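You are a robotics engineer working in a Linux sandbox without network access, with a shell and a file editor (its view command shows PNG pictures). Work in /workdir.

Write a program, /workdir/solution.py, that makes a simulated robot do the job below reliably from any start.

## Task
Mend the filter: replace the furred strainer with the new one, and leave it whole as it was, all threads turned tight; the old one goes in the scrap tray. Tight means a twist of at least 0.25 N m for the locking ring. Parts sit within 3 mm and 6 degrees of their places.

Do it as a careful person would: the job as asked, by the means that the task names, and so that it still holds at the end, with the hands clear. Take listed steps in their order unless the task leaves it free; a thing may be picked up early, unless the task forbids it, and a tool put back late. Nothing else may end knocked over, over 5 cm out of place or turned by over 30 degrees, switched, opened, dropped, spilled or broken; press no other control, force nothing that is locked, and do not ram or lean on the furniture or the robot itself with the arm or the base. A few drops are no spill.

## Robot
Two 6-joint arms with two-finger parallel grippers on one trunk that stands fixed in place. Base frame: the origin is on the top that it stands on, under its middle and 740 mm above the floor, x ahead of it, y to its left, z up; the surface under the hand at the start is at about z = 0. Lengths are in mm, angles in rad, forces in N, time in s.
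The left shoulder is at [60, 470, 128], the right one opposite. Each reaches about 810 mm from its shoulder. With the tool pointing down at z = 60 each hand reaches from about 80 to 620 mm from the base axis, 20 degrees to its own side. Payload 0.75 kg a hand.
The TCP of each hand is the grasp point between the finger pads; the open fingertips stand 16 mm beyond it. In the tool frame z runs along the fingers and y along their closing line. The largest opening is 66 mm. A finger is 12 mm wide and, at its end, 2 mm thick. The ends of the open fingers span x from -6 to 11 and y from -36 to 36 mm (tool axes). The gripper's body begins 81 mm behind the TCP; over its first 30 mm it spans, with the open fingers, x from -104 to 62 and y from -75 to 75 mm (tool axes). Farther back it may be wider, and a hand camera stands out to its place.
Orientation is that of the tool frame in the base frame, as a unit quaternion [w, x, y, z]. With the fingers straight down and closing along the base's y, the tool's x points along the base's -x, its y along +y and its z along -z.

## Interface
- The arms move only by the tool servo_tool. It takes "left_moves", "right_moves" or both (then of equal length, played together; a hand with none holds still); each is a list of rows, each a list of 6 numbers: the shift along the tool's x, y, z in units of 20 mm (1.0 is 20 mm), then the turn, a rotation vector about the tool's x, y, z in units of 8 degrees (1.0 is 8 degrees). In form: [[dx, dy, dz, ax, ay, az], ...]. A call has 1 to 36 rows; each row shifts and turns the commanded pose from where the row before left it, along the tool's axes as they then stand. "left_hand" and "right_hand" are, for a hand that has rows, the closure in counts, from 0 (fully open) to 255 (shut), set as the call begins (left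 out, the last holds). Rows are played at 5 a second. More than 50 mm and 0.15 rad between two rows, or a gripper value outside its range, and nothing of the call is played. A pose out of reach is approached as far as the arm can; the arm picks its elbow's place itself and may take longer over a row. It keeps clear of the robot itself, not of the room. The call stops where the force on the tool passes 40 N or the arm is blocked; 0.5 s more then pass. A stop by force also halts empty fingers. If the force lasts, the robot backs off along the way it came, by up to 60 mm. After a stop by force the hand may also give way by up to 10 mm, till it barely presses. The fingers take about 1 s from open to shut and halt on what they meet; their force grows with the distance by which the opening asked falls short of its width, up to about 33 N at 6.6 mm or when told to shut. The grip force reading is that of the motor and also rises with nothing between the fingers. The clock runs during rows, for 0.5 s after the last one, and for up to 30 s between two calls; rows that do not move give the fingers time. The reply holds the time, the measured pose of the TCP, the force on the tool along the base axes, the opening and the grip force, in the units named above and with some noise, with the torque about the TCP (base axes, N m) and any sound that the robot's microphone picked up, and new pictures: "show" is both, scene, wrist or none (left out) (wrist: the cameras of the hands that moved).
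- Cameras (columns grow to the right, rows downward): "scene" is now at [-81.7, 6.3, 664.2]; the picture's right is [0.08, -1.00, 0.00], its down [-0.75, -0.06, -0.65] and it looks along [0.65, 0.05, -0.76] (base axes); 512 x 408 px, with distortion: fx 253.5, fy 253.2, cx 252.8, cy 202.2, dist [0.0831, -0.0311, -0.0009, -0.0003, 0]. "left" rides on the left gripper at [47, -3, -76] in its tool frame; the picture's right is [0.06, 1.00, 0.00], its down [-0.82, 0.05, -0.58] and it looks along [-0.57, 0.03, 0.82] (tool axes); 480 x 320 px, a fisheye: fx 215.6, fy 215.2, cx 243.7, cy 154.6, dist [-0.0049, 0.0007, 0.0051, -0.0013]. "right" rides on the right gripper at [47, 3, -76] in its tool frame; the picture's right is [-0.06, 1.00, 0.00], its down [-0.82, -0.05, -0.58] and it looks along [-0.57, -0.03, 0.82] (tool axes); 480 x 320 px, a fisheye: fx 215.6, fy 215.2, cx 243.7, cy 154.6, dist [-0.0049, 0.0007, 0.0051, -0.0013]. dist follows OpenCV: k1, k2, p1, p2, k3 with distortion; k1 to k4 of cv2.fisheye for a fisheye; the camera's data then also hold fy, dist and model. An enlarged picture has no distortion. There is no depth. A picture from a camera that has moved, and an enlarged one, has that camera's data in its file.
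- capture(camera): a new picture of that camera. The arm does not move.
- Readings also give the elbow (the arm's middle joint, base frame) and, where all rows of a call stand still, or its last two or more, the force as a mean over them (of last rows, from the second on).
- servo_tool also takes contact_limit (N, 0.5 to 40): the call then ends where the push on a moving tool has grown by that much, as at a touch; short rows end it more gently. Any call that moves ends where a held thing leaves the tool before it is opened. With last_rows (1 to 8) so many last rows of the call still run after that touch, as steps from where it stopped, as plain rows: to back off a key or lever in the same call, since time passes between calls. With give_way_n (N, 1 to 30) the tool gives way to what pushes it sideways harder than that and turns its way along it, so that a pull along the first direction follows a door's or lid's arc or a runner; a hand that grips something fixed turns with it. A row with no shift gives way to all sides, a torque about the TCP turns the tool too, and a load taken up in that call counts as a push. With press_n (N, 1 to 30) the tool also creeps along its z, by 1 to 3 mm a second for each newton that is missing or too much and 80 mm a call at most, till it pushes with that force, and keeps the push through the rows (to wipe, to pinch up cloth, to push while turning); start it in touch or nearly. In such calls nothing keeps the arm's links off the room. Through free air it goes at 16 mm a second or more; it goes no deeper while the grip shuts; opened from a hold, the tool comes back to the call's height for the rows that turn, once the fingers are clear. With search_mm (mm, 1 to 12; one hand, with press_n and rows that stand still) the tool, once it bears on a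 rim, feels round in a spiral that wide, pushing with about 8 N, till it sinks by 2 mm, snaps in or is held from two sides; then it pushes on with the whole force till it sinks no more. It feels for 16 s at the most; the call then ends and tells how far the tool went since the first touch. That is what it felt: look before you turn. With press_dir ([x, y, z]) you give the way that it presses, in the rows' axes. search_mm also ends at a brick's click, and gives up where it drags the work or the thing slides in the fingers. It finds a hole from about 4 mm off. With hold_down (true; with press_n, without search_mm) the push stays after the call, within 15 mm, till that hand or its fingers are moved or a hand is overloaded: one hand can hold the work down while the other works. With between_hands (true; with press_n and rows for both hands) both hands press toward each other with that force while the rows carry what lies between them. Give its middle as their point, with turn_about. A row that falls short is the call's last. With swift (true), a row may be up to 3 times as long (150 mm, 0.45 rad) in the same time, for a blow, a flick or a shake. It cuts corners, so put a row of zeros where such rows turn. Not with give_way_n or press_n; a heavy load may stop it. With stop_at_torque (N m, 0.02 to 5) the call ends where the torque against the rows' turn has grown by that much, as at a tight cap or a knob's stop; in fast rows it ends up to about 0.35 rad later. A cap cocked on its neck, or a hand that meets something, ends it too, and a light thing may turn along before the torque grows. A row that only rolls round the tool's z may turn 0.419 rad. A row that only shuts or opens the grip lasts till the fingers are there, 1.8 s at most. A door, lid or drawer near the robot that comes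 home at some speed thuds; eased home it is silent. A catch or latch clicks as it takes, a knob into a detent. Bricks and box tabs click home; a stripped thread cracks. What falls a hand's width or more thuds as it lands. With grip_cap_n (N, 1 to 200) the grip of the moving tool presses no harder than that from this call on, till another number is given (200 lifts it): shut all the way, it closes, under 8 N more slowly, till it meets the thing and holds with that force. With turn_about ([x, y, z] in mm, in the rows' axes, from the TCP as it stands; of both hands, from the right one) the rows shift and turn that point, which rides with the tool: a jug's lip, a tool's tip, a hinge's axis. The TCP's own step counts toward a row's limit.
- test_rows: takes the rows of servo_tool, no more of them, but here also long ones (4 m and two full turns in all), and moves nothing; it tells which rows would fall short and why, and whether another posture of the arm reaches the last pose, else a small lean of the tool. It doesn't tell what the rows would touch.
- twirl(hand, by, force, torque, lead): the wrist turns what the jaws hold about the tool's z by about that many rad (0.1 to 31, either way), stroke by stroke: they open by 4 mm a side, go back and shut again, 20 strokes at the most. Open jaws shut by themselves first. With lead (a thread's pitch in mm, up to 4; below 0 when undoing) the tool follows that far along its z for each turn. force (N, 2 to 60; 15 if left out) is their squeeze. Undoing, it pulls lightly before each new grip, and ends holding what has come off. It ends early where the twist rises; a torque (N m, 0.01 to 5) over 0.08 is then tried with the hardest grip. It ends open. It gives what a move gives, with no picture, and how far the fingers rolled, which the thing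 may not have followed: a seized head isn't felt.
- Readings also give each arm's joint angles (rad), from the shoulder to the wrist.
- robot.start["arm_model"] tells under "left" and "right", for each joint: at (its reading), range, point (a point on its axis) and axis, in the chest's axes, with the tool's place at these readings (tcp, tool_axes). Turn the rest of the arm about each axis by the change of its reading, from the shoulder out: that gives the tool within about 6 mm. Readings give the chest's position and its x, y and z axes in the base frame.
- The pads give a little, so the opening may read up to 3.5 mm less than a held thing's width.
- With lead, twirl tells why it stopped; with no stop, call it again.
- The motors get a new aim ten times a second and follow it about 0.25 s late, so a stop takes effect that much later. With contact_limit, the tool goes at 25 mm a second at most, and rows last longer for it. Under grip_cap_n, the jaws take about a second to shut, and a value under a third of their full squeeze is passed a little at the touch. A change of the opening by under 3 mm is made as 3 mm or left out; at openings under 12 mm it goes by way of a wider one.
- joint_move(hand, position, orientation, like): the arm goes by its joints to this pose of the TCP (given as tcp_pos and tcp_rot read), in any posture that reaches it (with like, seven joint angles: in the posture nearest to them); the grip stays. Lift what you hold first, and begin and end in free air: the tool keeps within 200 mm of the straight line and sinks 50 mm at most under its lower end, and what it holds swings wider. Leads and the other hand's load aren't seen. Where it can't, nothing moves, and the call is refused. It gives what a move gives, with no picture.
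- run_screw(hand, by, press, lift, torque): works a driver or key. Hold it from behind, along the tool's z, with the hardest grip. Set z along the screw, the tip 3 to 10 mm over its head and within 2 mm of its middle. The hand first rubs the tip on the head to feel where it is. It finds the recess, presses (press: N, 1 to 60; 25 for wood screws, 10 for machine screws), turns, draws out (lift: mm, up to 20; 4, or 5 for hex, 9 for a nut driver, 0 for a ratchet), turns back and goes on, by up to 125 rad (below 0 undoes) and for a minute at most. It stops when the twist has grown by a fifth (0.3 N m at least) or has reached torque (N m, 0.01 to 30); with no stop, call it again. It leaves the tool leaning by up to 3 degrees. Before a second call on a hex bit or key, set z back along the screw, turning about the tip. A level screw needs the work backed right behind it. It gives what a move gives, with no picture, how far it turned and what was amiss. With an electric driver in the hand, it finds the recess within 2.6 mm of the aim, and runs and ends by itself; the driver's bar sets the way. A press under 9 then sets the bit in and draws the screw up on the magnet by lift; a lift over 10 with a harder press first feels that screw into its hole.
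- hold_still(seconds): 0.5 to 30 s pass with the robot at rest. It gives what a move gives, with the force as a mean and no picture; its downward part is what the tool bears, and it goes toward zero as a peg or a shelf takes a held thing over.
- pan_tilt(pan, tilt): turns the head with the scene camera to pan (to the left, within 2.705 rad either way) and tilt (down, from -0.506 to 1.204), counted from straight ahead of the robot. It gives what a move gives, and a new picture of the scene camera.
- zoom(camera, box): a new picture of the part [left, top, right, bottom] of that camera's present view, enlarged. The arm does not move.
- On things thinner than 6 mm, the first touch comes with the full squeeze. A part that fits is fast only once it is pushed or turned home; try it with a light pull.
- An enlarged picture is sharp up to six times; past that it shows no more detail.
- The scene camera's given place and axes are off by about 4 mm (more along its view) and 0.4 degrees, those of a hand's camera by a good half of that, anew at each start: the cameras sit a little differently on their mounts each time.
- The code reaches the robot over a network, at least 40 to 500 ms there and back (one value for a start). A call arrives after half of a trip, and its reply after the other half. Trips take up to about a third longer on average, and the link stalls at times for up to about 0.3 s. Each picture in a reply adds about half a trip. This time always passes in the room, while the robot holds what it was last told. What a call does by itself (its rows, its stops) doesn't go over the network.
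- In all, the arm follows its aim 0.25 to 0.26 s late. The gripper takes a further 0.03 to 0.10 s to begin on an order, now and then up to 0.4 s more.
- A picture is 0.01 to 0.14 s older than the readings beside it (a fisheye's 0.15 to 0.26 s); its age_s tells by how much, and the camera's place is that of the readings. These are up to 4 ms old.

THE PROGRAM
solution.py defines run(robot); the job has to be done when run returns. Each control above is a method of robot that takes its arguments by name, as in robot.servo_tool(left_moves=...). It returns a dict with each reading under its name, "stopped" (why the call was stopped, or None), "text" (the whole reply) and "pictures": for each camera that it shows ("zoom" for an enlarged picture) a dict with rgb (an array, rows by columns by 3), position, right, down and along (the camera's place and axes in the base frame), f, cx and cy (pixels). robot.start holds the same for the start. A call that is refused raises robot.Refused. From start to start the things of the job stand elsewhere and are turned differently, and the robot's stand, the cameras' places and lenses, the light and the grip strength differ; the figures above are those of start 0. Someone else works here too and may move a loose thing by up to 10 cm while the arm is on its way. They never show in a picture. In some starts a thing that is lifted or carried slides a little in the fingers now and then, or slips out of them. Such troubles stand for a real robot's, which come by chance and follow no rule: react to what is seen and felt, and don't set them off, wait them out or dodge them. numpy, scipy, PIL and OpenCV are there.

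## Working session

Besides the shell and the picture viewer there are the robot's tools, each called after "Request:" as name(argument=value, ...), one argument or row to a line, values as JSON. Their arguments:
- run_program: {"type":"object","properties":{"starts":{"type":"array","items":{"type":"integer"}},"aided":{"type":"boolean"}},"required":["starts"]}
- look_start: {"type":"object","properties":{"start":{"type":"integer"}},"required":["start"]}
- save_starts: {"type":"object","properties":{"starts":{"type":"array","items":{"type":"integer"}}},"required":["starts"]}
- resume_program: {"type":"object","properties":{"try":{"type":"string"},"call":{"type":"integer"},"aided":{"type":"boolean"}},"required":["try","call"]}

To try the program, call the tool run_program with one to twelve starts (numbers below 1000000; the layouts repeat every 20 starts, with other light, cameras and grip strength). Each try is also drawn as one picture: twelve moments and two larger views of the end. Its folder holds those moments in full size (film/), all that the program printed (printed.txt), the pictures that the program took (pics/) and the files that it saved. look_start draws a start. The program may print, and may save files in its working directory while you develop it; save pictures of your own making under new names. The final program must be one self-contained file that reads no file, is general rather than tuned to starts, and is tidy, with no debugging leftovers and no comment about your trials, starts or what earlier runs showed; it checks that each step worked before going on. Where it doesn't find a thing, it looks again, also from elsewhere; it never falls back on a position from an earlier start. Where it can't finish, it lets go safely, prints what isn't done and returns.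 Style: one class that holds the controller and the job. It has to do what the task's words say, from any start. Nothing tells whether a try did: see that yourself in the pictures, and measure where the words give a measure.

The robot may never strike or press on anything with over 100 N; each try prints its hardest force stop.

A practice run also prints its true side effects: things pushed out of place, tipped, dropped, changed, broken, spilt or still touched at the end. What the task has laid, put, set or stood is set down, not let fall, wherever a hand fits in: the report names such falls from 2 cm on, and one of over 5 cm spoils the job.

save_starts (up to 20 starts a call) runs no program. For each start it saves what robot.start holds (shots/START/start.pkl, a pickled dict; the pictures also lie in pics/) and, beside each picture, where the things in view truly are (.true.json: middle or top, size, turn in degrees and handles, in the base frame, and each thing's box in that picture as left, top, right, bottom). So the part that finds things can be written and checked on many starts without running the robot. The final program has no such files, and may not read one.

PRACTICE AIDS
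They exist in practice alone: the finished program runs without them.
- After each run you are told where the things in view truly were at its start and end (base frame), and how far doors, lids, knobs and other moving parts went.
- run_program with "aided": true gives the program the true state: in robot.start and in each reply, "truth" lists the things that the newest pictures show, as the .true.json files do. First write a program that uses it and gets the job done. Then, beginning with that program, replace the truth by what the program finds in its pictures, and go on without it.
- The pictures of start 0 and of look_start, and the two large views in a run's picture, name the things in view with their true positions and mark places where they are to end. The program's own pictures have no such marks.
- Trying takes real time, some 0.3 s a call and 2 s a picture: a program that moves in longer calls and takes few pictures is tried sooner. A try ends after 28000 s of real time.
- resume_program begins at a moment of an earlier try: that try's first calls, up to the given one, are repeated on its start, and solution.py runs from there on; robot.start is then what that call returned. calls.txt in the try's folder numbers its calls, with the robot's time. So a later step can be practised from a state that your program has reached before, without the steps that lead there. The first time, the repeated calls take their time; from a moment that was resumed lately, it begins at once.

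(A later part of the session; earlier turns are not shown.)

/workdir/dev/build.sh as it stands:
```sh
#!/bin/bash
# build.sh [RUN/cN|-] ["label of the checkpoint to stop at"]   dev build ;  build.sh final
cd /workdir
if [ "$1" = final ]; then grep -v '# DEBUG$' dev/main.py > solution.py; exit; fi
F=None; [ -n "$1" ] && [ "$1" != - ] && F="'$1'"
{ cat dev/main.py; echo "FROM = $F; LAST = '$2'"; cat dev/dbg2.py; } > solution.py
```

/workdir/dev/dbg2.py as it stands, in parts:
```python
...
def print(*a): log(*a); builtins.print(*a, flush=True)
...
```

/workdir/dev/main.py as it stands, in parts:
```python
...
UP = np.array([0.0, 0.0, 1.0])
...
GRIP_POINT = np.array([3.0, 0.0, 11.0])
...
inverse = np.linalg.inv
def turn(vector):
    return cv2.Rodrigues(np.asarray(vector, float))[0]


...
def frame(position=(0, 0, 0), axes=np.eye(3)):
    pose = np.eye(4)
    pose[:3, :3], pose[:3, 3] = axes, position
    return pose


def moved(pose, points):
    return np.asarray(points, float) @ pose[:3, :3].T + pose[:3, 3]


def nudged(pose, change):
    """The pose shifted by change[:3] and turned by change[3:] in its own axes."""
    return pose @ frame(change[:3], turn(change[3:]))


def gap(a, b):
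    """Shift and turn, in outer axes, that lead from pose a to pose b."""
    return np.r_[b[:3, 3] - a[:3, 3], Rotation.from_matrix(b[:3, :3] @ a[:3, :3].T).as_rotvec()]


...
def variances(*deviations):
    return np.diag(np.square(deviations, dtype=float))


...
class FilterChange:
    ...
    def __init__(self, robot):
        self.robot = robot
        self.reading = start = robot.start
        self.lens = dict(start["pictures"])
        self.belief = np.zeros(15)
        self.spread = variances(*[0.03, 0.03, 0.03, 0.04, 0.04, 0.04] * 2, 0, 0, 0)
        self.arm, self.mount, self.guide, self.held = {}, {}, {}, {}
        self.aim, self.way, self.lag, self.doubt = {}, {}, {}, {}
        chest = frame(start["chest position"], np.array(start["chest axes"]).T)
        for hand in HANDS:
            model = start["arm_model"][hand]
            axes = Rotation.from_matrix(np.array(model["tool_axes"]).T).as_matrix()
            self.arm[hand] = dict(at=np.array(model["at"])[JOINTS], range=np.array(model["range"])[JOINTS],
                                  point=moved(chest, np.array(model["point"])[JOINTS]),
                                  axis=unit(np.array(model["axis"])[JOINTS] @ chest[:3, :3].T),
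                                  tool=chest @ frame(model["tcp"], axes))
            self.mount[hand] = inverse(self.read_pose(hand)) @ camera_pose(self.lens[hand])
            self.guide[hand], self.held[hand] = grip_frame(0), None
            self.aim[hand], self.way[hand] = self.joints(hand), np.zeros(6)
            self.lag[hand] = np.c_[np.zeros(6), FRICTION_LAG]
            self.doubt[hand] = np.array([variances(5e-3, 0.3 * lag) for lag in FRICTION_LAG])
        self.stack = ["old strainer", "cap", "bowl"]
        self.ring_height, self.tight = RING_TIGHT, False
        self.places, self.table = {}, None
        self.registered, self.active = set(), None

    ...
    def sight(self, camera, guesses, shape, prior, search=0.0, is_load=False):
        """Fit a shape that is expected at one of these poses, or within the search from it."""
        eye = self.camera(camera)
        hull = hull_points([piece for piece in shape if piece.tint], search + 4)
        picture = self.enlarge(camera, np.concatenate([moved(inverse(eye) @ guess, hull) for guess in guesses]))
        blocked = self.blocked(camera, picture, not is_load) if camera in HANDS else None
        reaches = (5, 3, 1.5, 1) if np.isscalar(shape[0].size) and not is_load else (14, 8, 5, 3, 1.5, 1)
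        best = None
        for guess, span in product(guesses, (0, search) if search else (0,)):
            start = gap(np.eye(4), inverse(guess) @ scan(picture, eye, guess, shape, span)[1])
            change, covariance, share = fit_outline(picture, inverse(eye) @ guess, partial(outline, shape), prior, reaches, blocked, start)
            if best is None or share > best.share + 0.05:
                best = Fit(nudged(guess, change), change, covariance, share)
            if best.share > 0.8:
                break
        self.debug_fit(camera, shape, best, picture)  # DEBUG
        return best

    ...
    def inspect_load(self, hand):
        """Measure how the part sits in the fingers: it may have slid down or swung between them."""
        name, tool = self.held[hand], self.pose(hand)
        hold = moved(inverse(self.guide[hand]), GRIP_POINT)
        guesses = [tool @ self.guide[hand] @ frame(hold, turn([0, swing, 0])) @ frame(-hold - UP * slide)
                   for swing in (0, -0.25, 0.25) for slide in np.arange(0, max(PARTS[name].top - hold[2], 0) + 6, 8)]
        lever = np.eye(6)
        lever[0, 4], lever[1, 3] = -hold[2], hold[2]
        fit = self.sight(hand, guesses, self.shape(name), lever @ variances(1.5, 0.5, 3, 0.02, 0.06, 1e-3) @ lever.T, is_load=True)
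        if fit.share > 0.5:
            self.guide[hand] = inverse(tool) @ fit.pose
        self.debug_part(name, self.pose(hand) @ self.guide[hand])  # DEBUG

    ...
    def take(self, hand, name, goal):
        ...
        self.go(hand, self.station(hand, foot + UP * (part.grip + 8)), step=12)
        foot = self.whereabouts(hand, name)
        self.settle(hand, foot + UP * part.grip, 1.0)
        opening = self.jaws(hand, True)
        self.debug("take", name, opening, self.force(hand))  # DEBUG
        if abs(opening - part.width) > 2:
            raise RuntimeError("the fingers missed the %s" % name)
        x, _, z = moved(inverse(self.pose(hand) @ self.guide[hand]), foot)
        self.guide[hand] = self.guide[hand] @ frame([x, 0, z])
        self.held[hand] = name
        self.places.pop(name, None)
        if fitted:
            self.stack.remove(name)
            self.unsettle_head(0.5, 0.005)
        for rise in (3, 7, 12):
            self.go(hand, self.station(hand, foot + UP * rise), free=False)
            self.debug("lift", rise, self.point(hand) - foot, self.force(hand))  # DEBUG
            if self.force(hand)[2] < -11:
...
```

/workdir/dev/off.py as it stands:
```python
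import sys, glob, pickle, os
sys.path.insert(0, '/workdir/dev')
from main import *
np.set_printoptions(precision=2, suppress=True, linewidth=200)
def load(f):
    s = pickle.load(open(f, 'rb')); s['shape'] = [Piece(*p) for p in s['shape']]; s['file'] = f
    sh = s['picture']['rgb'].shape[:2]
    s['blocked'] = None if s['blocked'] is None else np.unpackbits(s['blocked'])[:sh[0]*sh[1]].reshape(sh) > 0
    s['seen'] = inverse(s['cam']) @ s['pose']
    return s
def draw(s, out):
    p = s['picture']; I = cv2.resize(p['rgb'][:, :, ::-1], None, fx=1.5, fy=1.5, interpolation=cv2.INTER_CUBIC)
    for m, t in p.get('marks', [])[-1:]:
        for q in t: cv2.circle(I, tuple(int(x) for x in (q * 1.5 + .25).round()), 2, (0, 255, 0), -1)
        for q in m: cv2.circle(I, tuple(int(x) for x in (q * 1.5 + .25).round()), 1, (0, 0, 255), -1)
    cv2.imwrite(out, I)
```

```bash
cd /workdir && sed -i 's/if best.share > 0.8:/if best.share > 0.88:/' dev/main.py && cat > dev/t_load.py <<'E'
import sys, time; sys.path.insert(0,'/workdir/dev')
from off import *
class F(FilterChange):
    def __init__(s,d): s.d=d
    def camera(s,n): return s.d['cam']
    def enlarge(s,*a): return s.d['picture']
    def blocked(s,*a): return s.d['blocked']
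    def debug_fit(s,*a): pass
rng=np.random.default_rng(0)
n=0; t0=time.time()
for f in sorted(glob.glob('runs/025_start*/sights/*.pkl')):
    d=load(f)
    if not d['k'].get('is_load'): continue
    tint=d['shape'][0].tint; top,grip={'dark':(98,65),'blue':(15,10)}.get(tint,(78,58))
    ref=nudged(d['pose'],d['result'][0])
    for trial in range(3):
        s=[0,rng.uniform(0,top-grip+3),rng.uniform(0,min(10,top-grip+3))][trial]; a=[0,0,rng.uniform(-.3,.3)][trial]
        hold=UP*grip
        g=d['pose']@frame(hold,turn([0,a,0]))@frame(-hold+UP*s); hold=hold-UP*s
        guesses=[g@frame(hold,turn([0,w,0]))@frame(-hold-UP*z) for w in (0,-.25,.25) for z in np.arange(0,max(top-grip,0)+6,8)]
        lever=np.eye(6); lever[0,4],lever[1,3]=-hold[2],hold[2]
        r=F(d).sight(d['camera'],guesses,d['shape'],lever@variances(1.5,.5,3,.02,.06,1e-3)@lever.T,is_load=True)
        e=gap(ref,r.pose)*[1,1,1,57,57,57]; n+=1
        if np.linalg.norm(e[:3]*[1,1,.5])>1 or r.share<.65: print(f[5:],tint,'slide %.0f swing %.2f'%(s,a),e,'share %.2f/%.2f'%(r.share,d['result'][2]))
print(n,time.time()-t0)
E
python3 dev/t_load.py
```

```text
025_start1/sights/198.pkl white slide 16 swing 0.00 [ 0.61 -1.16 -2.81  0.31 -0.05 -0.  ] share 0.87/0.76
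025_start11/sights/232.pkl blue slide 7 swing -0.21 [ 1.58 -2.4  -1.68 -8.48 -5.8   0.08] share 1.00/1.00
025_start13/sights/109.pkl dark slide 34 swing 0.00 [-0.01  0.71  1.74  0.11 -0.49  0.01] share 0.93/0.92
025_start13/sights/201.pkl white slide 15 swing 0.00 [-1.76  2.66  6.89  2.25  1.07 -0.01] share 0.91/1.00
025_start13/sights/201.pkl white slide 9 swing 0.04 [-1.33  2.05  4.98  2.55  1.6  -0.01] share 0.89/1.00
025_start13/sights/231.pkl blue slide 0 swing 0.16 [-0.92  1.2   1.08  5.53  3.72  0.01] share 1.00/1.00
025_start2/sights/192.pkl rust slide 5 swing 0.17 [-0.59 -0.59  1.51 -1.03  1.05 -0.03] share 0.92/1.00
025_start2/sights/286.pkl dark slide 8 swing 0.18 [-0.45  0.33  2.12 -0.08  0.26 -0.01] share 0.86/0.83
025_start3/sights/269.pkl blue slide 5 swing 0.20 [-1.59  1.87  1.81  6.49  5.35 -0.02] share 1.00/1.00
025_start4/sights/235.pkl blue slide 3 swing -0.16 [ 0.86 -1.53 -0.97 -5.97 -3.69  0.06] share 1.00/1.00
025_start8/sights/175.pkl rust slide 19 swing 0.00 [-1.48 -1.    3.94 -1.15  1.42 -0.01] share 0.89/1.00
025_start8/sights/236.pkl blue slide 8 swing 0.04 [-0.24 -0.95  0.82 -2.14  0.46 -0.  ] share 1.00/1.00
025_start9/sights/150.pkl blue slide 6 swing 0.12 [-0.23  1.48  1.15  4.01  0.39  0.04] share 1.00/1.00
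025_start9/sights/242.pkl blue slide 2 swing -0.23 [  1.15  -4.    -2.88 -12.32  -3.88   0.02] share 0.91/1.00
159 15.766946792602539
```

```bash
cd /workdir && python3 - <<'E'
s=open('dev/main.py').read()
def sub(a,b):
    global s
    assert s.count(a)==1,a
    s=s.replace(a,b)
sub("if best.share > 0.88:","if best.share > 0.96:")
sub("self.arm, self.mount, self.guide, self.held = {}, {}, {}, {}","self.arm, self.mount, self.guide, self.held, self.as_gripped = {}, {}, {}, {}, {}")
sub('''        hold = moved(inverse(self.guide[hand]), GRIP_POINT)
        guesses = [tool @ self.guide[hand] @ frame(hold''','''        hold = moved(inverse(self.as_gripped[hand]), GRIP_POINT)
        guesses = [tool @ self.as_gripped[hand] @ frame(hold''')
sub("        self.guide[hand] = self.guide[hand] @ frame([x, 0, z])\n","        self.guide[hand] = self.as_gripped[hand] = self.guide[hand] @ frame([x, 0, z])\n")
open('dev/main.py','w').write(s)
E
python3 dev/t_load.py | grep -v blue; dev/build.sh -
```

```text
025_start1/sights/198.pkl white slide 16 swing 0.00 [ 0.61 -1.16 -2.81  0.31 -0.05 -0.  ] share 0.87/0.76
025_start13/sights/109.pkl dark slide 34 swing 0.00 [-0.01  0.71  1.74  0.11 -0.49  0.01] share 0.93/0.92
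025_start2/sights/286.pkl dark slide 8 swing 0.18 [-0.45  0.33  2.12 -0.08  0.26 -0.01] share 0.86/0.83
159 21.485878229141235
```

Request:
run_program(
  starts=[10,5,7],
  aided=true,
)

```text
start 10: the program ran to its end; ended at 767 s after 496 calls; force stops 0; side effects: none; picture: runs/028_start10/film.png
truly, at the start (base frame, mm): inlet filter head middle [235.0, -56.0, 36.0], turned -91.0 degrees; new strainer middle [202.0, 255.0, 43.0], turned -116.0 degrees; centring cap middle [235.0, -56.0, 136.0], turned -91.0 degrees; filter bowl middle [235.0, -56.0, 103.0], turned -91.0 degrees; locking ring middle [235.0, -56.0, 54.0], turned -91.0 degrees; furred strainer middle [235.0, -56.0, 97.0], turned -91.0 degrees; scrap top [288.0, -253.0, 4.0], turned -107.0 degrees; scrap tray middle [288.0, -253.0, 13.0], turned -107.0 degrees; filter leaflet middle [555.0, -10.0, 133.0], turned -90.0 degrees; cartridge tray middle [280.0, 278.0, 7.0], turned -116.0 degrees
truly, at the end (base frame, mm): inlet filter head middle [232.0, -64.0, 36.0], turned -92.0 degrees; new strainer middle [232.0, -64.0, 97.0], turned -132.0 degrees; centring cap middle [232.0, -63.0, 136.0], turned -96.0 degrees; filter bowl middle [232.0, -63.0, 103.0], turned -92.0 degrees; locking ring middle [232.0, -64.0, 54.0], turned 55.0 degrees; furred strainer middle [290.0, -253.0, 43.0], turned -117.0 degrees; scrap top [288.0, -253.0, 4.0], turned -107.0 degrees; cartridge tray middle [280.0, 278.0, 7.0], turned -116.0 degrees; scrap tray middle [288.0, -253.0, 13.0], turned -107.0 degrees
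last twists [0.31 0.36 0.51 0.58] excess [0.41 0.48]
The filter is mended.

start 5: the program ran to its end; ended at 706 s after 527 calls; force stops 0; side effects: none; picture: runs/028_start5/film.png
truly, at the start (base frame, mm): inlet filter head middle [246.0, -78.0, 36.0], turned -86.0 degrees; new strainer middle [270.0, 146.0, 43.0], turned -83.0 degrees; centring cap middle [246.0, -78.0, 136.0], turned -86.0 degrees; filter bowl middle [246.0, -78.0, 103.0], turned -86.0 degrees; locking ring middle [246.0, -78.0, 54.0], turned -86.0 degrees; furred strainer middle [246.0, -78.0, 97.0], turned -86.0 degrees; scrap top [326.0, -252.0, 4.0], turned -93.0 degrees; scrap tray middle [326.0, -252.0, 13.0], turned -93.0 degrees; cartridge tray middle [323.0, 207.0, 7.0], turned -83.0 degrees; filter leaflet middle [604.0, -8.0, 133.0], turned -91.0 degrees
truly, at the end (base frame, mm): inlet filter head middle [243.0, -84.0, 36.0], turned -86.0 degrees; new strainer middle [243.0, -84.0, 97.0], turned -89.0 degrees; centring cap middle [243.0, -83.0, 136.0], turned -85.0 degrees; filter bowl middle [243.0, -83.0, 103.0], turned -85.0 degrees; locking ring middle [243.0, -84.0, 55.0], turned 67.0 degrees; furred strainer middle [329.0, -253.0, 43.0], turned -116.0 degrees; scrap top [326.0, -252.0, 4.0], turned -93.0 degrees; scrap tray middle [326.0, -252.0, 13.0], turned -93.0 degrees; cartridge tray middle [323.0, 207.0, 7.0], turned -83.0 degrees
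last twists [0.11 0.34 0.47 0.53] excess [0.37 0.43]
The filter is mended.

start 7: the program ran to its end; ended at 668 s after 481 calls; force stops 0; side effects: none; picture: runs/028_start7/film.png
truly, at the start (base frame, mm): inlet filter head middle [294.0, -57.0, 36.0], turned -60.0 degrees; new strainer middle [252.0, 110.0, 43.0], turned -89.0 degrees; centring cap middle [294.0, -57.0, 136.0], turned -60.0 degrees; filter bowl middle [294.0, -57.0, 103.0], turned -60.0 degrees; locking ring middle [294.0, -57.0, 54.0], turned -60.0 degrees; furred strainer middle [294.0, -57.0, 97.0], turned -60.0 degrees; scrap top [383.0, -345.0, 4.0], turned -116.0 degrees; scrap tray middle [383.0, -345.0, 13.0], turned -116.0 degrees; filter leaflet middle [605.0, -60.0, 133.0], turned -90.0 degrees; cartridge tray middle [311.0, 165.0, 7.0], turned -89.0 degrees
truly, at the end (base frame, mm): inlet filter head middle [291.0, -63.0, 36.0], turned -61.0 degrees; new strainer middle [291.0, -63.0, 97.0], turned -96.0 degrees; centring cap middle [291.0, -63.0, 136.0], turned -59.0 degrees; filter bowl middle [291.0, -63.0, 103.0], turned -61.0 degrees; locking ring middle [291.0, -63.0, 54.0], turned 102.0 degrees; furred strainer middle [384.0, -360.0, 43.0], turned -102.0 degrees; scrap top [383.0, -345.0, 4.0], turned -116.0 degrees; scrap tray middle [383.0, -345.0, 13.0], turned -116.0 degrees; cartridge tray middle [311.0, 165.0, 7.0], turned -89.0 degrees
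last twists [0.34 0.47 0.48 0.69] excess [0.39 0.6 ]
The filter is mended.
```

Request:
run_program(
  starts=[32,34,35,36,37,38,39,40,41,42,43,44],
  aided=true,
)

```text
start 32: the program ran to its end; ended at 908 s after 535 calls; force stops 0; side effects: none; picture: runs/029_start32/film.png
truly, at the start (base frame, mm): inlet filter head middle [208.0, -27.0, 36.0], turned -45.0 degrees; new strainer middle [230.0, 222.0, 43.0], turned -90.0 degrees; centring cap middle [208.0, -27.0, 136.0], turned -45.0 degrees; filter bowl middle [208.0, -27.0, 103.0], turned -45.0 degrees; locking ring middle [208.0, -27.0, 54.0], turned -45.0 degrees; furred strainer middle [208.0, -27.0, 97.0], turned -45.0 degrees; scrap top [320.0, -288.0, 4.0], turned -118.0 degrees; scrap tray middle [320.0, -288.0, 13.0], turned -118.0 degrees; cartridge tray middle [290.0, 277.0, 7.0], turned -90.0 degrees; filter leaflet middle [555.0, -15.0, 133.0], turned -89.0 degrees
truly, at the end (base frame, mm): inlet filter head middle [204.0, -42.0, 36.0], turned -49.0 degrees; new strainer middle [205.0, -42.0, 97.0], turned -110.0 degrees; centring cap middle [205.0, -41.0, 136.0], turned -48.0 degrees; filter bowl middle [204.0, -41.0, 103.0], turned -50.0 degrees; locking ring middle [204.0, -42.0, 55.0], turned 103.0 degrees; furred strainer middle [322.0, -292.0, 43.0], turned -83.0 degrees; scrap top [321.0, -288.0, 4.0], turned -118.0 degrees; scrap tray middle [321.0, -288.0, 13.0], turned -118.0 degrees; cartridge tray middle [290.0, 277.0, 7.0], turned -90.0 degrees
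last twists [0.1  0.23 0.44 0.61] excess [0.33 0.5 ]
The filter is mended.

start 34: the program ran to its end; ended at 783 s after 503 calls; force stops 0; side effects: none; picture: runs/029_start34/film.png
truly, at the start (base frame, mm): inlet filter head middle [273.0, -125.0, 36.0], turned -112.0 degrees; new strainer middle [284.0, 88.0, 43.0], turned -68.0 degrees; centring cap middle [273.0, -125.0, 136.0], turned -112.0 degrees; filter bowl middle [273.0, -125.0, 103.0], turned -112.0 degrees; locking ring middle [273.0, -125.0, 54.0], turned -112.0 degrees; furred strainer middle [273.0, -125.0, 97.0], turned -112.0 degrees; scrap top [327.0, -321.0, 4.0], turned -79.0 degrees; scrap tray middle [327.0, -321.0, 13.0], turned -79.0 degrees; cartridge tray middle [319.0, 162.0, 7.0], turned -68.0 degrees
truly, at the end (base frame, mm): inlet filter head middle [270.0, -131.0, 36.0], turned -114.0 degrees; new strainer middle [270.0, -131.0, 97.0], turned -76.0 degrees; centring cap middle [270.0, -130.0, 136.0], turned -112.0 degrees; filter bowl middle [270.0, -131.0, 103.0], turned -110.0 degrees; locking ring middle [270.0, -131.0, 54.0], turned -20.0 degrees; furred strainer middle [332.0, -327.0, 43.0], turned -144.0 degrees; scrap top [327.0, -321.0, 4.0], turned -79.0 degrees; scrap tray middle [327.0, -321.0, 13.0], turned -79.0 degrees; cartridge tray middle [319.0, 162.0, 7.0], turned -68.0 degrees
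last twists [0.39 0.4  0.51 0.58] excess [0.41 0.48]
The filter is mended.

start 35: the program ran to its end; ended at 814 s after 524 calls; force stops 0; side effects: none; picture: runs/029_start35/film.png
truly, at the start (base frame, mm): inlet filter head middle [206.0, 20.0, 36.0], turned -98.0 degrees; new strainer middle [243.0, 238.0, 43.0], turned -82.0 degrees; centring cap middle [206.0, 20.0, 136.0], turned -98.0 degrees; filter bowl middle [206.0, 20.0, 103.0], turned -98.0 degrees; locking ring middle [206.0, 20.0, 54.0], turned -98.0 degrees; furred strainer middle [206.0, 20.0, 97.0], turned -98.0 degrees; scrap top [257.0, -192.0, 4.0], turned -87.0 degrees; scrap tray middle [257.0, -192.0, 13.0], turned -87.0 degrees; filter leaflet middle [555.0, 111.0, 133.0], turned -90.0 degrees; cartridge tray middle [294.0, 301.0, 7.0], turned -82.0 degrees
truly, at the end (base frame, mm): inlet filter head middle [204.0, 26.0, 36.0], turned -98.0 degrees; new strainer middle [203.0, 25.0, 97.0], turned -101.0 degrees; centring cap middle [203.0, 25.0, 136.0], turned -96.0 degrees; filter bowl middle [204.0, 25.0, 103.0], turned -99.0 degrees; locking ring middle [204.0, 26.0, 54.0], turned 115.0 degrees; furred strainer middle [256.0, -182.0, 43.0], turned -116.0 degrees; scrap top [257.0, -192.0, 4.0], turned -87.0 degrees; cartridge tray middle [294.0, 301.0, 7.0], turned -82.0 degrees; scrap tray middle [257.0, -192.0, 13.0], turned -87.0 degrees; filter leaflet middle [555.0, 111.0, 133.0], turned -90.0 degrees
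last twists [0.07 0.38 0.45 0.68] excess [0.34 0.57]
The filter is mended.

start 36: the program ran to its end; ended at 743 s after 527 calls; force stops 0; side effects: none; picture: runs/029_start36/film.png
truly, at the start (base frame, mm): inlet filter head middle [253.0, 40.0, 36.0], turned -36.0 degrees; new strainer middle [301.0, 225.0, 43.0], turned -77.0 degrees; centring cap middle [253.0, 40.0, 136.0], turned -36.0 degrees; filter bowl middle [253.0, 40.0, 103.0], turned -36.0 degrees; locking ring middle [253.0, 40.0, 54.0], turned -36.0 degrees; furred strainer middle [253.0, 40.0, 97.0], turned -36.0 degrees; scrap top [312.0, -198.0, 4.0], turned -85.0 degrees; scrap tray middle [312.0, -198.0, 13.0], turned -85.0 degrees; cartridge tray middle [347.0, 292.0, 7.0], turned -77.0 degrees; filter leaflet middle [605.0, 40.0, 133.0], turned -90.0 degrees
truly, at the end (base frame, mm): inlet filter head middle [247.0, 55.0, 36.0], turned -36.0 degrees; new strainer middle [248.0, 55.0, 97.0], turned -94.0 degrees; centring cap middle [248.0, 55.0, 136.0], turned -29.0 degrees; filter bowl middle [247.0, 54.0, 103.0], turned -33.0 degrees; locking ring middle [247.0, 55.0, 54.0], turned 134.0 degrees; furred strainer middle [312.0, -197.0, 43.0], turned -56.0 degrees; scrap top [312.0, -198.0, 4.0], turned -85.0 degrees; cartridge tray middle [347.0, 292.0, 7.0], turned -77.0 degrees; scrap tray middle [312.0, -198.0, 13.0], turned -85.0 degrees
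last twists [0.31 0.44 0.52 0.56] excess [0.42 0.46]
The filter is mended.

start 37: the program ran to its end; ended at 727 s after 523 calls; force stops 0; side effects: none; picture: runs/029_start37/film.png
truly, at the start (base frame, mm): inlet filter head middle [209.0, 41.0, 36.0], turned -78.0 degrees; new strainer middle [254.0, 271.0, 43.0], turned -100.0 degrees; centring cap middle [209.0, 41.0, 136.0], turned -78.0 degrees; filter bowl middle [209.0, 41.0, 103.0], turned -78.0 degrees; locking ring middle [209.0, 41.0, 54.0], turned -78.0 degrees; furred strainer middle [209.0, 41.0, 97.0], turned -78.0 degrees; scrap top [351.0, -245.0, 4.0], turned -116.0 degrees; cartridge tray middle [322.0, 315.0, 7.0], turned -100.0 degrees; scrap tray middle [351.0, -245.0, 13.0], turned -116.0 degrees; filter leaflet middle [605.0, 40.0, 133.0], turned -90.0 degrees
truly, at the end (base frame, mm): inlet filter head middle [207.0, 46.0, 36.0], turned -78.0 degrees; new strainer middle [208.0, 46.0, 97.0], turned -125.0 degrees; centring cap middle [207.0, 46.0, 136.0], turned -83.0 degrees; filter bowl middle [207.0, 45.0, 103.0], turned -79.0 degrees; locking ring middle [207.0, 46.0, 54.0], turned 112.0 degrees; furred strainer middle [355.0, -242.0, 43.0], turned -115.0 degrees; scrap top [351.0, -245.0, 4.0], turned -116.0 degrees; cartridge tray middle [322.0, 315.0, 7.0], turned -100.0 degrees; scrap tray middle [351.0, -245.0, 13.0], turned -116.0 degrees
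last twists [0.12 0.44 0.4  0.53] excess [0.3  0.43]
The filter is mended.

start 38: the program ran to its end; ended at 674 s after 495 calls; force stops 0; side effects: none; picture: runs/029_start38/film.png
truly, at the start (base frame, mm): inlet filter head middle [378.0, 32.0, 36.0], turned -62.0 degrees; new strainer middle [268.0, 221.0, 43.0], turned -78.0 degrees; centring cap middle [378.0, 32.0, 136.0], turned -62.0 degrees; filter bowl middle [378.0, 32.0, 103.0], turned -62.0 degrees; locking ring middle [378.0, 32.0, 54.0], turned -62.0 degrees; furred strainer middle [378.0, 32.0, 97.0], turned -62.0 degrees; scrap top [375.0, -191.0, 4.0], turned -61.0 degrees; scrap tray middle [375.0, -191.0, 13.0], turned -61.0 degrees; cartridge tray middle [316.0, 287.0, 7.0], turned -78.0 degrees; filter leaflet middle [605.0, 40.0, 133.0], turned -90.0 degrees
truly, at the end (base frame, mm): inlet filter head middle [372.0, 36.0, 36.0], turned -64.0 degrees; new strainer middle [372.0, 36.0, 97.0], turned -83.0 degrees; centring cap middle [372.0, 36.0, 136.0], turned -65.0 degrees; filter bowl middle [372.0, 35.0, 103.0], turned -63.0 degrees; locking ring middle [372.0, 36.0, 54.0], turned 87.0 degrees; furred strainer middle [393.0, -190.0, 43.0], turned -80.0 degrees; scrap top [375.0, -191.0, 4.0], turned -61.0 degrees; cartridge tray middle [316.0, 287.0, 7.0], turned -78.0 degrees; scrap tray middle [375.0, -191.0, 13.0], turned -61.0 degrees
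last twists [0.12 0.36 0.46 0.54] excess [0.36 0.44]
The filter is mended.

start 39: the program ran to its end; ended at 701 s after 503 calls; force stops 1, the hardest at 40 N; side effects: none; picture: runs/029_start39/film.png
truly, at the start (base frame, mm): inlet filter head middle [396.0, 63.0, 36.0], turned -120.0 degrees; new strainer middle [250.0, 289.0, 43.0], turned -91.0 degrees; centring cap middle [396.0, 63.0, 136.0], turned -120.0 degrees; filter bowl middle [396.0, 63.0, 103.0], turned -120.0 degrees; locking ring middle [396.0, 63.0, 54.0], turned -120.0 degrees; furred strainer middle [396.0, 63.0, 97.0], turned -120.0 degrees; scrap top [345.0, -163.0, 4.0], turned -112.0 degrees; cartridge tray middle [311.0, 343.0, 7.0], turned -91.0 degrees; scrap tray middle [345.0, -163.0, 13.0], turned -112.0 degrees; filter leaflet middle [605.0, 90.0, 133.0], turned -90.0 degrees
truly, at the end (base frame, mm): inlet filter head middle [390.0, 69.0, 36.0], turned -121.0 degrees; new strainer middle [390.0, 69.0, 97.0], turned -99.0 degrees; centring cap middle [390.0, 69.0, 136.0], turned -122.0 degrees; filter bowl middle [390.0, 69.0, 103.0], turned -119.0 degrees; locking ring middle [390.0, 69.0, 54.0], turned -87.0 degrees; furred strainer middle [346.0, -157.0, 43.0], turned -123.0 degrees; scrap top [345.0, -163.0, 4.0], turned -112.0 degrees; cartridge tray middle [311.0, 343.0, 7.0], turned -91.0 degrees; scrap tray middle [345.0, -163.0, 13.0], turned -112.0 degrees
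so far: 1, the hardest at 40 N']
[457] TEXT servo_tool ['stops so far: 1, the hardest at 40 N']
[458] TEXT servo_tool ['stops so far: 1, the hardest at 40 N']
[459] TEXT servo_tool ['stops so far: 1, the hardest at 40 N']
[460] TEXT servo_tool ['stops so far: 1, the hardest at 40 N']
[461] TEXT servo_tool ['stops so far: 1, the hardest at 40 N']
[462] TEXT servo_tool ['stops so far: 1, the hardest at 40 N']
[463] TEXT servo_tool ['stops so far: 1, the hardest at 40 N']
[464] TEXT servo_tool ['stops so far: 1, the hardest at 40 N']
[465] TEXT servo_tool ['stops so far: 1, the hardest at 40 N']
[466] TEXT servo_tool ['stops so far: 1, the hardest at 40 N']
[467] TEXT servo_tool ['stops so far: 1, the hardest at 40 N']
[468] TEXT servo_tool ['stops so far: 1, the hardest at 40 N']
[469] TEXT servo_tool ['stops so far: 1, the hardest at 40 N']
[470] TEXT servo_tool ['stops so far: 1, the hardest at 40 N']
[471] TEXT servo_tool ['stops so far: 1, the hardest at 40 N']
[472] TEXT servo_tool ['stops so far: 1, the hardest at 40 N']
[473] TEXT servo_tool ['stops so far: 1, the hardest at 40 N']
[474] TEXT servo_tool ['stops so far: 1, the hardest at 40 N']
[476] TEXT servo_tool ['stops so far: 1, the hardest at 40 N']
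[477] TEXT servo_tool ['stops so far: 1, the hardest at 40 N']
[478] TEXT servo_tool ['stops so far: 1, the hardest at 40 N']
[479] TEXT servo_tool ['stops so far: 1, the hardest at 40 N']
[480] TEXT servo_tool ['stops so far: 1, the hardest at 40 N']
[481] TEXT servo_tool ['stops so far: 1, the hardest at 40 N']
[482] TEXT servo_tool ['stops so far: 1, the hardest at 40 N']
[483] TEXT servo_tool ['stops so far: 1, the hardest at 40 N']
[484] TEXT servo_tool ['stops so far: 1, the hardest at 40 N']
last twists [0.15 0.4  0.41 0.58] excess [0.31 0.48]
[485] TEXT servo_tool ['stops so far: 1, the hardest at 40 N']
[486] TEXT servo_tool ['stops so far: 1, the hardest at 40 N']
[487] TEXT servo_tool ['stops so far: 1, the hardest at 40 N']
[488] TEXT servo_tool ['stops so far: 1, the hardest at 40 N']
[491] TEXT servo_tool ['stops so far: 1, the hardest at 40 N']
[492] TEXT servo_tool ['stops so far: 1, the hardest at 40 N']
[493] TEXT servo_tool ['stops so far: 1, the hardest at 40 N']
[494] TEXT servo_tool ['stops so far: 1, the hardest at 40 N']
[495] TEXT servo_tool ['stops so far: 1, the hardest at 40 N']
[496] TEXT servo_tool ['stops so far: 1, the hardest at 40 N']
[497] TEXT pan_tilt ['stops so far: 1, the hardest at 40 N']
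The filter is mended.

start 40: the program ran to its end; ended at 749 s after 479 calls; force stops 0; side effects: none; picture: runs/029_start40/film.png
truly, at the start (base frame, mm): inlet filter head middle [314.0, -22.0, 36.0], turned -52.0 degrees; new strainer middle [278.0, 219.0, 43.0], turned -78.0 degrees; centring cap middle [314.0, -22.0, 136.0], turned -52.0 degrees; filter bowl middle [314.0, -22.0, 103.0], turned -52.0 degrees; locking ring middle [314.0, -22.0, 54.0], turned -52.0 degrees; furred strainer middle [314.0, -22.0, 97.0], turned -52.0 degrees; scrap top [329.0, -214.0, 4.0], turned -96.0 degrees; cartridge tray middle [325.0, 285.0, 7.0], turned -78.0 degrees; scrap tray middle [329.0, -214.0, 13.0], turned -96.0 degrees; filter leaflet middle [605.0, 40.0, 133.0], turned -90.0 degrees
truly, at the end (base frame, mm): inlet filter head middle [310.0, -27.0, 36.0], turned -52.0 degrees; new strainer middle [310.0, -27.0, 97.0], turned -90.0 degrees; centring cap middle [310.0, -27.0, 136.0], turned -51.0 degrees; filter bowl middle [309.0, -27.0, 103.0], turned -50.0 degrees; locking ring middle [310.0, -27.0, 54.0], turned 123.0 degrees; furred strainer middle [329.0, -211.0, 43.0], turned -68.0 degrees; scrap top [329.0, -214.0, 4.0], turned -96.0 degrees; cartridge tray middle [325.0, 285.0, 7.0], turned -78.0 degrees; scrap tray middle [329.0, -214.0, 13.0], turned -96.0 degrees
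last twists [0.09 0.31 0.4  0.57] excess [0.3  0.47]
The filter is mended.

start 41: the program ran to its end; ended at 863 s after 531 calls; force stops 0; side effects: none; picture: runs/029_start41/film.png
truly, at the start (base frame, mm): inlet filter head middle [385.0, 1.0, 36.0], turned -82.0 degrees; new strainer middle [278.0, 171.0, 43.0], turned -74.0 degrees; centring cap middle [385.0, 1.0, 136.0], turned -82.0 degrees; filter bowl middle [385.0, 1.0, 103.0], turned -82.0 degrees; locking ring middle [385.0, 1.0, 54.0], turned -82.0 degrees; furred strainer middle [385.0, 1.0, 97.0], turned -82.0 degrees; scrap top [322.0, -254.0, 4.0], turned -110.0 degrees; scrap tray middle [322.0, -254.0, 13.0], turned -110.0 degrees; cartridge tray middle [321.0, 240.0, 7.0], turned -74.0 degrees; filter leaflet middle [605.0, -10.0, 133.0], turned -90.0 degrees
truly, at the end (base frame, mm): inlet filter head middle [376.0, -10.0, 36.0], turned -80.0 degrees; new strainer middle [376.0, -10.0, 97.0], turned -75.0 degrees; centring cap middle [376.0, -10.0, 136.0], turned -76.0 degrees; filter bowl middle [376.0, -9.0, 103.0], turned -80.0 degrees; locking ring middle [376.0, -10.0, 54.0], turned 38.0 degrees; furred strainer middle [331.0, -264.0, 43.0], turned -97.0 degrees; scrap top [322.0, -254.0, 4.0], turned -110.0 degrees; scrap tray middle [322.0, -254.0, 13.0], turned -110.0 degrees; cartridge tray middle [321.0, 240.0, 7.0], turned -74.0 degrees
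last twists [0.41 0.2  0.65 0.79] excess [0.55 0.69]
The filter is mended.

start 42: the program ran to its end; ended at 839 s after 504 calls; force stops 0; side effects: none; picture: runs/029_start42/film.png
truly, at the start (base frame, mm): inlet filter head middle [298.0, 3.0, 36.0], turned -53.0 degrees; new strainer middle [231.0, 206.0, 43.0], turned -85.0 degrees; centring cap middle [298.0, 3.0, 136.0], turned -53.0 degrees; filter bowl middle [298.0, 3.0, 103.0], turned -53.0 degrees; locking ring middle [298.0, 3.0, 54.0], turned -53.0 degrees; furred strainer middle [298.0, 3.0, 97.0], turned -53.0 degrees; scrap top [276.0, -231.0, 4.0], turned -61.0 degrees; scrap tray middle [276.0, -231.0, 13.0], turned -61.0 degrees; cartridge tray middle [286.0, 267.0, 7.0], turned -85.0 degrees; filter leaflet middle [555.0, -10.0, 133.0], turned -90.0 degrees
truly, at the end (base frame, mm): inlet filter head middle [294.0, 14.0, 36.0], turned -53.0 degrees; new strainer middle [294.0, 13.0, 97.0], turned -90.0 degrees; centring cap middle [295.0, 13.0, 136.0], turned -51.0 degrees; filter bowl middle [294.0, 14.0, 103.0], turned -52.0 degrees; locking ring middle [294.0, 14.0, 55.0], turned 100.0 degrees; furred strainer middle [280.0, -228.0, 43.0], turned -68.0 degrees; scrap top [276.0, -231.0, 4.0], turned -61.0 degrees; cartridge tray middle [286.0, 267.0, 7.0], turned -85.0 degrees; scrap tray middle [276.0, -231.0, 13.0], turned -61.0 degrees
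last twists [0.21 0.71 0.5  0.95] excess [0.4  0.85]
The filter is mended.

start 43: the program ran to its end; ended at 716 s after 502 calls; force stops 0; side effects: none; picture: runs/029_start43/film.png
truly, at the start (base frame, mm): inlet filter head middle [401.0, 53.0, 36.0], turned -124.0 degrees; new strainer middle [271.0, 253.0, 43.0], turned -83.0 degrees; centring cap middle [401.0, 53.0, 136.0], turned -124.0 degrees; filter bowl middle [401.0, 53.0, 103.0], turned -124.0 degrees; locking ring middle [401.0, 53.0, 54.0], turned -124.0 degrees; furred strainer middle [401.0, 53.0, 97.0], turned -124.0 degrees; scrap top [333.0, -219.0, 4.0], turned -84.0 degrees; cartridge tray middle [324.0, 315.0, 7.0], turned -83.0 degrees; scrap tray middle [333.0, -219.0, 13.0], turned -84.0 degrees; filter leaflet middle [611.0, 28.0, 133.0], turned -90.0 degrees
truly, at the end (base frame, mm): inlet filter head middle [394.0, 61.0, 36.0], turned -125.0 degrees; new strainer middle [394.0, 60.0, 97.0], turned -90.0 degrees; centring cap middle [394.0, 60.0, 136.0], turned -126.0 degrees; filter bowl middle [394.0, 60.0, 103.0], turned -118.0 degrees; locking ring middle [394.0, 61.0, 54.0], turned 44.0 degrees; furred strainer middle [335.0, -215.0, 43.0], turned -139.0 degrees; scrap top [333.0, -219.0, 4.0], turned -84.0 degrees; cartridge tray middle [324.0, 315.0, 7.0], turned -83.0 degrees; scrap tray middle [333.0, -219.0, 13.0], turned -84.0 degrees
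last twists [0.29 0.32 0.48 0.55] excess [0.38 0.45]
The filter is mended.

start 44: the program ran to its end; ended at 711 s after 689 calls; force stops 0; side effects: none; picture: runs/029_start44/film.png
truly, at the start (base frame, mm): inlet filter head middle [317.0, 53.0, 36.0], turned -57.0 degrees; new strainer middle [227.0, 275.0, 43.0], turned -102.0 degrees; centring cap middle [317.0, 53.0, 136.0], turned -57.0 degrees; filter bowl middle [317.0, 53.0, 103.0], turned -57.0 degrees; locking ring middle [317.0, 53.0, 54.0], turned -57.0 degrees; furred strainer middle [317.0, 53.0, 97.0], turned -57.0 degrees; scrap top [292.0, -218.0, 4.0], turned -84.0 degrees; cartridge tray middle [297.0, 316.0, 7.0], turned -102.0 degrees; scrap tray middle [292.0, -218.0, 13.0], turned -84.0 degrees; filter leaflet middle [555.0, 40.0, 133.0], turned -90.0 degrees
truly, at the end (base frame, mm): inlet filter head middle [315.0, 58.0, 36.0], turned -57.0 degrees; new strainer middle [311.0, -262.0, 19.0], turned 136.0 degrees; centring cap middle [168.0, 138.0, 8.0], turned -66.0 degrees; filter bowl middle [197.0, -5.0, 49.0], turned -72.0 degrees; locking ring middle [196.0, -4.0, 10.0], turned 107.0 degrees; furred strainer middle [252.0, -238.0, 19.0], turned 148.0 degrees; scrap top [292.0, -218.0, 4.0], turned -84.0 degrees; cartridge tray middle [297.0, 316.0, 7.0], turned -102.0 degrees; scrap tray middle [292.0, -218.0, 13.0], turned -84.0 degrees
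Trouble: the cap is not where it was.
Trouble: the old strainer is not where it was.
Trouble: the old strainer is not to be seen.
Trouble: the old strainer is not to be seen.
Trouble: the old strainer is not to be seen.
Trouble: the old strainer is not to be seen.
Trouble: the old strainer is not to be seen.
Trouble: the old strainer is not to be seen.
Trouble: the old strainer is not to be seen.
Trouble: the old strainer is not to be seen.
Not done: put the old strainer in the scrap tray, fit the new strainer, fit the cap, fit the bowl, tighten the ring.
```

```bash
cd /workdir; cp dev/main.py dev/main_029.py; awk '/remove cap/{f=1} f' runs/029_start44/log.txt | grep -v "surprise\|  head \[\|hold \[" | cut -c1-190 | head -95
```

```text
CHECKPOINT c3 call 131 clock 252.9 real 484 ===== remove cap
[133] sight left blue [-0.16  0.9  -2.77 -0.12 -0.04  0.01] [0.27 0.11 0.33 0.06 0.11 0.17] 0.98 n 1 dbg/133_33.jpg
[136] sight left blue [-0.43 -0.62  2.26 -0.15  0.2   0.01] [0.23 0.11 0.28 0.06 0.09 0.15] 0.99 n 1 dbg/136_34.jpg
[139] settle 3 [-0.33  0.5   1.08] 
[140] take cap 24.9 [ 1.5 -2.7 -0.1] 
[141] lift 3 [-0.38 -2.12  7.17] [-0.8  0.  -1.7] 
[142] lift 7 [ 0.2  -1.82  9.98] [-2.7  3.2 -1.8] 
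[143] lift 12 [-0.36 -1.75 15.47] [-0.4 -0.8 -2.8] 
[145] sight left blue [-0.56  0.06  0.89  0.04 -0.02 -0.  ] [0.93 0.23 0.82 1.06 2.43 0.06] 1.0 n 1 dbg/145_35.jpg
      part cap [313.91  58.06 161.16] tilt [-0.23  0.42] err [-1.12  1.12  0.66] true tilt 0
[145] spot left [110. 160.] 20.15 dbg/145_36.jpg
[147] sight left blue [-0.58  0.07  0.94  0.03 -0.2  -0.  ] [0.93 0.23 0.83 1.06 2.44 0.06] 1.0 n 1 dbg/147_37.jpg
      part cap [179.4  125.65 157.19] tilt [-0.45  0.58] err [-0.66  1.73  0.69] true tilt 0
[149] sight left blue [-0.6   0.06  0.98  0.03 -0.3  -0.  ] [0.92 0.23 0.82 1.06 2.45 0.06] 1.0 n 1 dbg/149_38.jpg
      part cap [109.64 164.5  153.97] tilt [-0.46  0.2 ] err [-0.42  2.52  0.47] true tilt 0
[151] sight left blue [-0.54  0.09  0.88  0.04 -0.3  -0.  ] [0.92 0.23 0.82 1.06 2.45 0.06] 1.0 n 1 dbg/151_39.jpg
      part cap [113.48 157.92  46.47] tilt [-0.01 -0.18] err [ 0.48  2.89 -0.03] true tilt 1
[154] lower 5.38 [-1.06 -0.51 -0.88] [-1.4 -0.9  1.9] 
[155] lower 2.88 [ 1.06  0.86 -0.63] [0.1 0.4 1.3] 
[156] lower 0.38 [ 0.68 -0.43  0.66] [-0.8 -0.7  1.9] 
[157] lower -2.12 [ 0.34 -2.11  2.11] [ 0.9 -0.8  6.4] 
[161] sight left blue [-0.74  0.45 -0.85  0.01 -0.05  0.  ] [0.14 0.43 0.6  0.56 0.54 0.06] 1.0 n 1 dbg/161_40.jpg
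      part cap [109.6  158.34   1.15] tilt [-0.05 -0.01] err [0.6  3.34 0.65] true tilt 0
CHECKPOINT c4 call 161 clock 279.6 real 524 ===== remove old strainer
[164] mount right [ 2.69  1.38 -0.42 -0.05  0.    0.02] 0.99 dbg/164_41.jpg
[166] sight right blue [-24.28  -0.32 -13.06   0.83   4.25   0.8 ] [0.18 0.33 0.61 0.34 0.18 0.22] 0.94 n 2 dbg/166_42.jpg
[168] sight right blue [-3.33 -2.32 -1.19  0.1   0.17 -0.32] [0.16 0.24 0.46 0.26 0.15 0.18] 0.96 n 2 dbg/168_43.jpg
[170] sight right blue [ 1.88  3.3   0.2   0.53 -0.07  0.01] [0.14 0.16 0.3  0.14 0.09 0.14] 1.0 n 1 dbg/170_44.jpg
[173] sight right blue [ 0.13  0.41  1.82  0.02  0.01 -0.02] [0.11 0.14 0.2  0.12 0.08 0.12] 1.0 n 1 dbg/173_45.jpg
[175] settle 2 [ 0.51 -0.53  1.45] 
[176] take old strainer 28.9 [1.4 1.2 1.1] 
[177] lift 3 [ 0.53  0.34 -0.15] [2.  4.1 3.9] 
[178] lift 7 [0.48 0.87 4.71] [-2.1 -5.4 -1.7] 
[179] lift 12 [-0.24 -0.33  3.83] [5.1 6.6 0.9] 
[181] sight right rust [ 0.64 -0.21  2.09 -0.2  -0.55 -0.  ] [0.32 0.18 0.49 0.39 1.28 0.06] 1.0 n 1 dbg/181_46.jpg
      part old strainer [318.63  63.01 109.15] tilt [-0.06  0.69] err [3.59 5.48 2.15] true tilt 0
[183] sight right rust [ 0.54 -0.17  2.07 -0.14 -0.36  0.  ] [0.31 0.18 0.49 0.39 1.28 0.06] 1.0 n 1 dbg/183_47.jpg
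      part old strainer [ 300.56 -149.9   123.71] tilt [ 0.05 -0.63] err [ 5.6   3.67 -1.29] true tilt 1
[185] sight right rust [ 0.4  -0.2   2.16 -0.17 -0.16 -0.  ] [0.32 0.19 0.5  0.43 1.29 0.06] 1.0 n 1 dbg/185_48.jpg
      part old strainer [ 296.47 -224.37  122.58] tilt [ 0.26 -0.3 ] err [ 5.65  4.43 -1.42] true tilt 1
[187] sight scene red [  6.09  -6.29 -13.84   0.31  -0.04   6.  ] [0.66 0.51 1.4  0.35 0.34 0.18] 0.69 n 1 dbg/187_49.jpg
[189] sight right rust [ 0.52 -0.22  1.97 -0.23 -0.3  -0.  ] [0.35 0.2  0.56 0.45 1.31 0.06] 0.97 n 1 dbg/189_50.jpg
      part old strainer [ 297.47 -228.63  119.62] tilt [-0.33  0.21] err [ 6.25  3.51 -2.38] true tilt 1
[191] sight right rust [ 0.61 -0.21  1.96 -0.25 -0.39 -0.  ] [0.31 0.19 0.5  0.41 1.28 0.06] 1.0 n 1 dbg/191_51.jpg
      part old strainer [ 296.05 -227.34   50.45] tilt [-0.04  0.07] err [ 5.02  3.7  -1.55] true tilt 1
[194] lower 9.79 [0.73 0.8  0.8 ] [-2.7 -3.3 -1. ] 
[195] lower 7.29 [-0.26  0.46 -1.24] [-0.1  0.3  1.6] 
[196] lower 4.79 [-1.43  1.33 -1.4 ] [ 1.2 -1.2  3.2] 
[197] lower 2.29 [-0.29  0.17  0.95] [-1.4  1.   3.9] 
[198] lower -0.21 [2.04 1.25 3.22] [ 0.6 -1.3  7.3] 
[202] sight right rust [-1.85  0.24  2.47 -0.1   0.03 -0.  ] [0.23 0.24 0.67 0.35 0.33 0.06] 1.0 n 1 dbg/202_52.jpg
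      part old strainer [ 296.28 -224.8     4.47] tilt [0.03 0.1 ] err [5.3  3.27 0.47] true tilt 0
CHECKPOINT c5 call 202 clock 321.6 real 585 ===== install new strainer
[205] sight left white [ 4.69 12.34 -1.09 -0.02 -0.06  0.  ] [0.29 0.26 0.73 0.34 0.36 0.06] 1.0 n 2 dbg/205_53.jpg
      part new strainer [229.42 278.35   0.91] tilt [-0.06  0.02] err [ 2.38  3.36 -3.09] true tilt 0
[208] sight left white [-0.05  0.52  0.36  0.23  0.09 -0.  ] [0.25 0.25 0.56 0.41 0.37 0.06] 0.98 n 1 dbg/208_54.jpg
      part new strainer [229.37 278.87   2.36] tilt [ 0.09 -0.24] err [ 2.44  3.71 -1.64] true tilt 0
[210] settle 2 [-0.58 -0.44 -0.05] 
[211] take new strainer 28.7 [ 0.5 -2.4  0.1] 
[212] lift 3 [ 1.6  -1.73  4.66] [ 0.  -0.1 -2.6] 
[213] lift 7 [ 1.5  -1.5   8.73] [-1.3 -1.2 -2.8] 
[214] lift 12 [ 2.1  -0.17 13.94] [ 0.9  1.3 -2. ] 
[216] sight left white [-0.1  -0.18  1.67 -0.28  0.68  0.  ] [0.33 0.21 0.61 0.43 1.14 0.06] 1.0 n 1 dbg/216_55.jpg
      part new strainer [227.93 279.11 123.99] tilt [0.39 0.09] err [ 2.2   3.17 -1.01] true tilt 1
[218] sight left white [-12.03  -0.09   3.95  -0.04  11.82  -0.  ] [0.31 0.28 1.02 0.54 1.38 0.06] 0.88 n 15 dbg/218_56.jpg
      part new strainer [288.86 132.75 122.16] tilt [-1.89  2.06] err [1.57 5.16 1.12] true tilt 1
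[220] sight left white [-0.12 -0.1   1.75 -0.18  0.58  0.  ] [0.37 0.28 0.6  0.51 1.15 0.06] 0.94 n 15 dbg/220_57.jpg
      part new strainer [316.76  62.53 117.47] tilt [ 1.72 -2.68] err [2.93 3.71 0.41] true tilt 2
[222] sight left blue [ 0.94 -0.23 -1.5  -0.01 -0.18  0.13] [0.26 0.11 0.38 0.11 0.14 0.2 ] 0.92 n 1 dbg/222_58.jpg
[223] sight left white [-0.08 -0.2   1.86 -0.28  0.22  0.  ] [0.34 0.26 0.62 0.48 1.14 0.06] 0.88 n 15 dbg/223_59.jpg
      part new strainer [317.64  64.21  88.06] tilt [ 0.1  -0.66] err [2.71 3.76 2.06] true tilt 0
[226] settle 2 [-0.85  0.    1.02] 
[227] lower 73.48 [ 0.25  0.77 -1.83] [ 3.3 -4.6 -0.1] 
[228] lower 70.98 [ 0.07 -1.37  0.88] [ 3.  -4.4  0. ] 
[229] lower 68.48 [ 0.46 -0.16  0.53] [ 0.9 -1.5  2.4] 
[230] lower 65.98 [-0.14 -0.52 -0.11] [ 1.6 -1.6  1.9] 
[231] lower 63.48 [ 0.09 -0.69 -1.24] [ 0.3 -1.3  1.8] 
[232] lower 60.98 [-0.1  -0.65  0.25] [ 1.8 -3.1 -0.7] 
[233] lower 58.48 [ 1.09 -1.84  1.6 ] [-0.6  0.6  6. ] 
[237] sight left blue [-1.67  0.41  3.15 -0.01  0.39 -0.06] [0.27 0.11 0.36 0.08 0.15 0.2 ] 0.93 n 1 dbg/237_60.jpg
[238] sight left white [ 0.03 -0.01 -1.12 -0.06 -0.06  0.  ] [0.22 0.26 0.8  0.5  0.37 0.06] 0.96 n 1 dbg/238_61.jpg
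      part new strainer [317.15  62.09  56.88] tilt [-0.06  0.06] err [ 2.1   5.13 -1.12] true tilt 0
CHECKPOINT c6 call 238 clock 356.3 real 635 ===== install cap
[240] sight left blue [12.04  0.32 -5.63  0.02 -0.02  0.  ] [0.21 0.56 0.64 0.56 0.54 0.06] 1.0 n 2 dbg/240_62.jpg
      part cap [121.64 158.66  -3.63] tilt [-0.02 -0.02] err [-46.36  20.65  -4.13] true tilt 0
[243] sight left blue [0. 0. 0. 0. 0. 0.] [15.   15.    4.    0.57  0.57  0.06] 0.0 n 0 dbg/243_63.jpg
Trouble: the cap is not where it was.
CHECKPOINT c7 call 243 clock 363.3 real 642 ===== stock
[252] sight scene blue [ -1.64  -7.19 -14.45   0.42  -0.07   8.75] [0.21 0.61 1.03 0.26 0.28 0.16] 0.96 n 1 dbg/252_64.jpg
      part filter [317.22  51.5  -14.45] tilt [0.4  0.14] err [  2.46  -6.41 -14.95] true tilt 0
[253] sight scene white [-0.41 -0.03 -0.2  -0.26  0.12  0.  ] [0.42 0.8  1.45 0.48 0.31 0.06] 1.0 n 1 dbg/253_65.jpg
      part new strainer [317.87  51.32  43.35] tilt [0.11 0.1 ] err [  2.94  -5.61 -14.65] true tilt 0
[254] sight scene rust [ 0.   -0.07 -0.64 -0.05 -0.34  0.  ] [0.63 0.87 2.08 1.34 0.77 0.06] 0.59 n 1 dbg/254_66.jpg
      part old strainer [317.68  51.69  42.91] tilt [ 0.54 -0.17] err [ 27.04 279.57  38.91] true tilt 0
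[255] sight scene blue [0. 0. 0. 0. 0. 0.] [1.   1.   4.   1.71 1.71 0.06] 0.0 n 0 dbg/255_67.jpg
```

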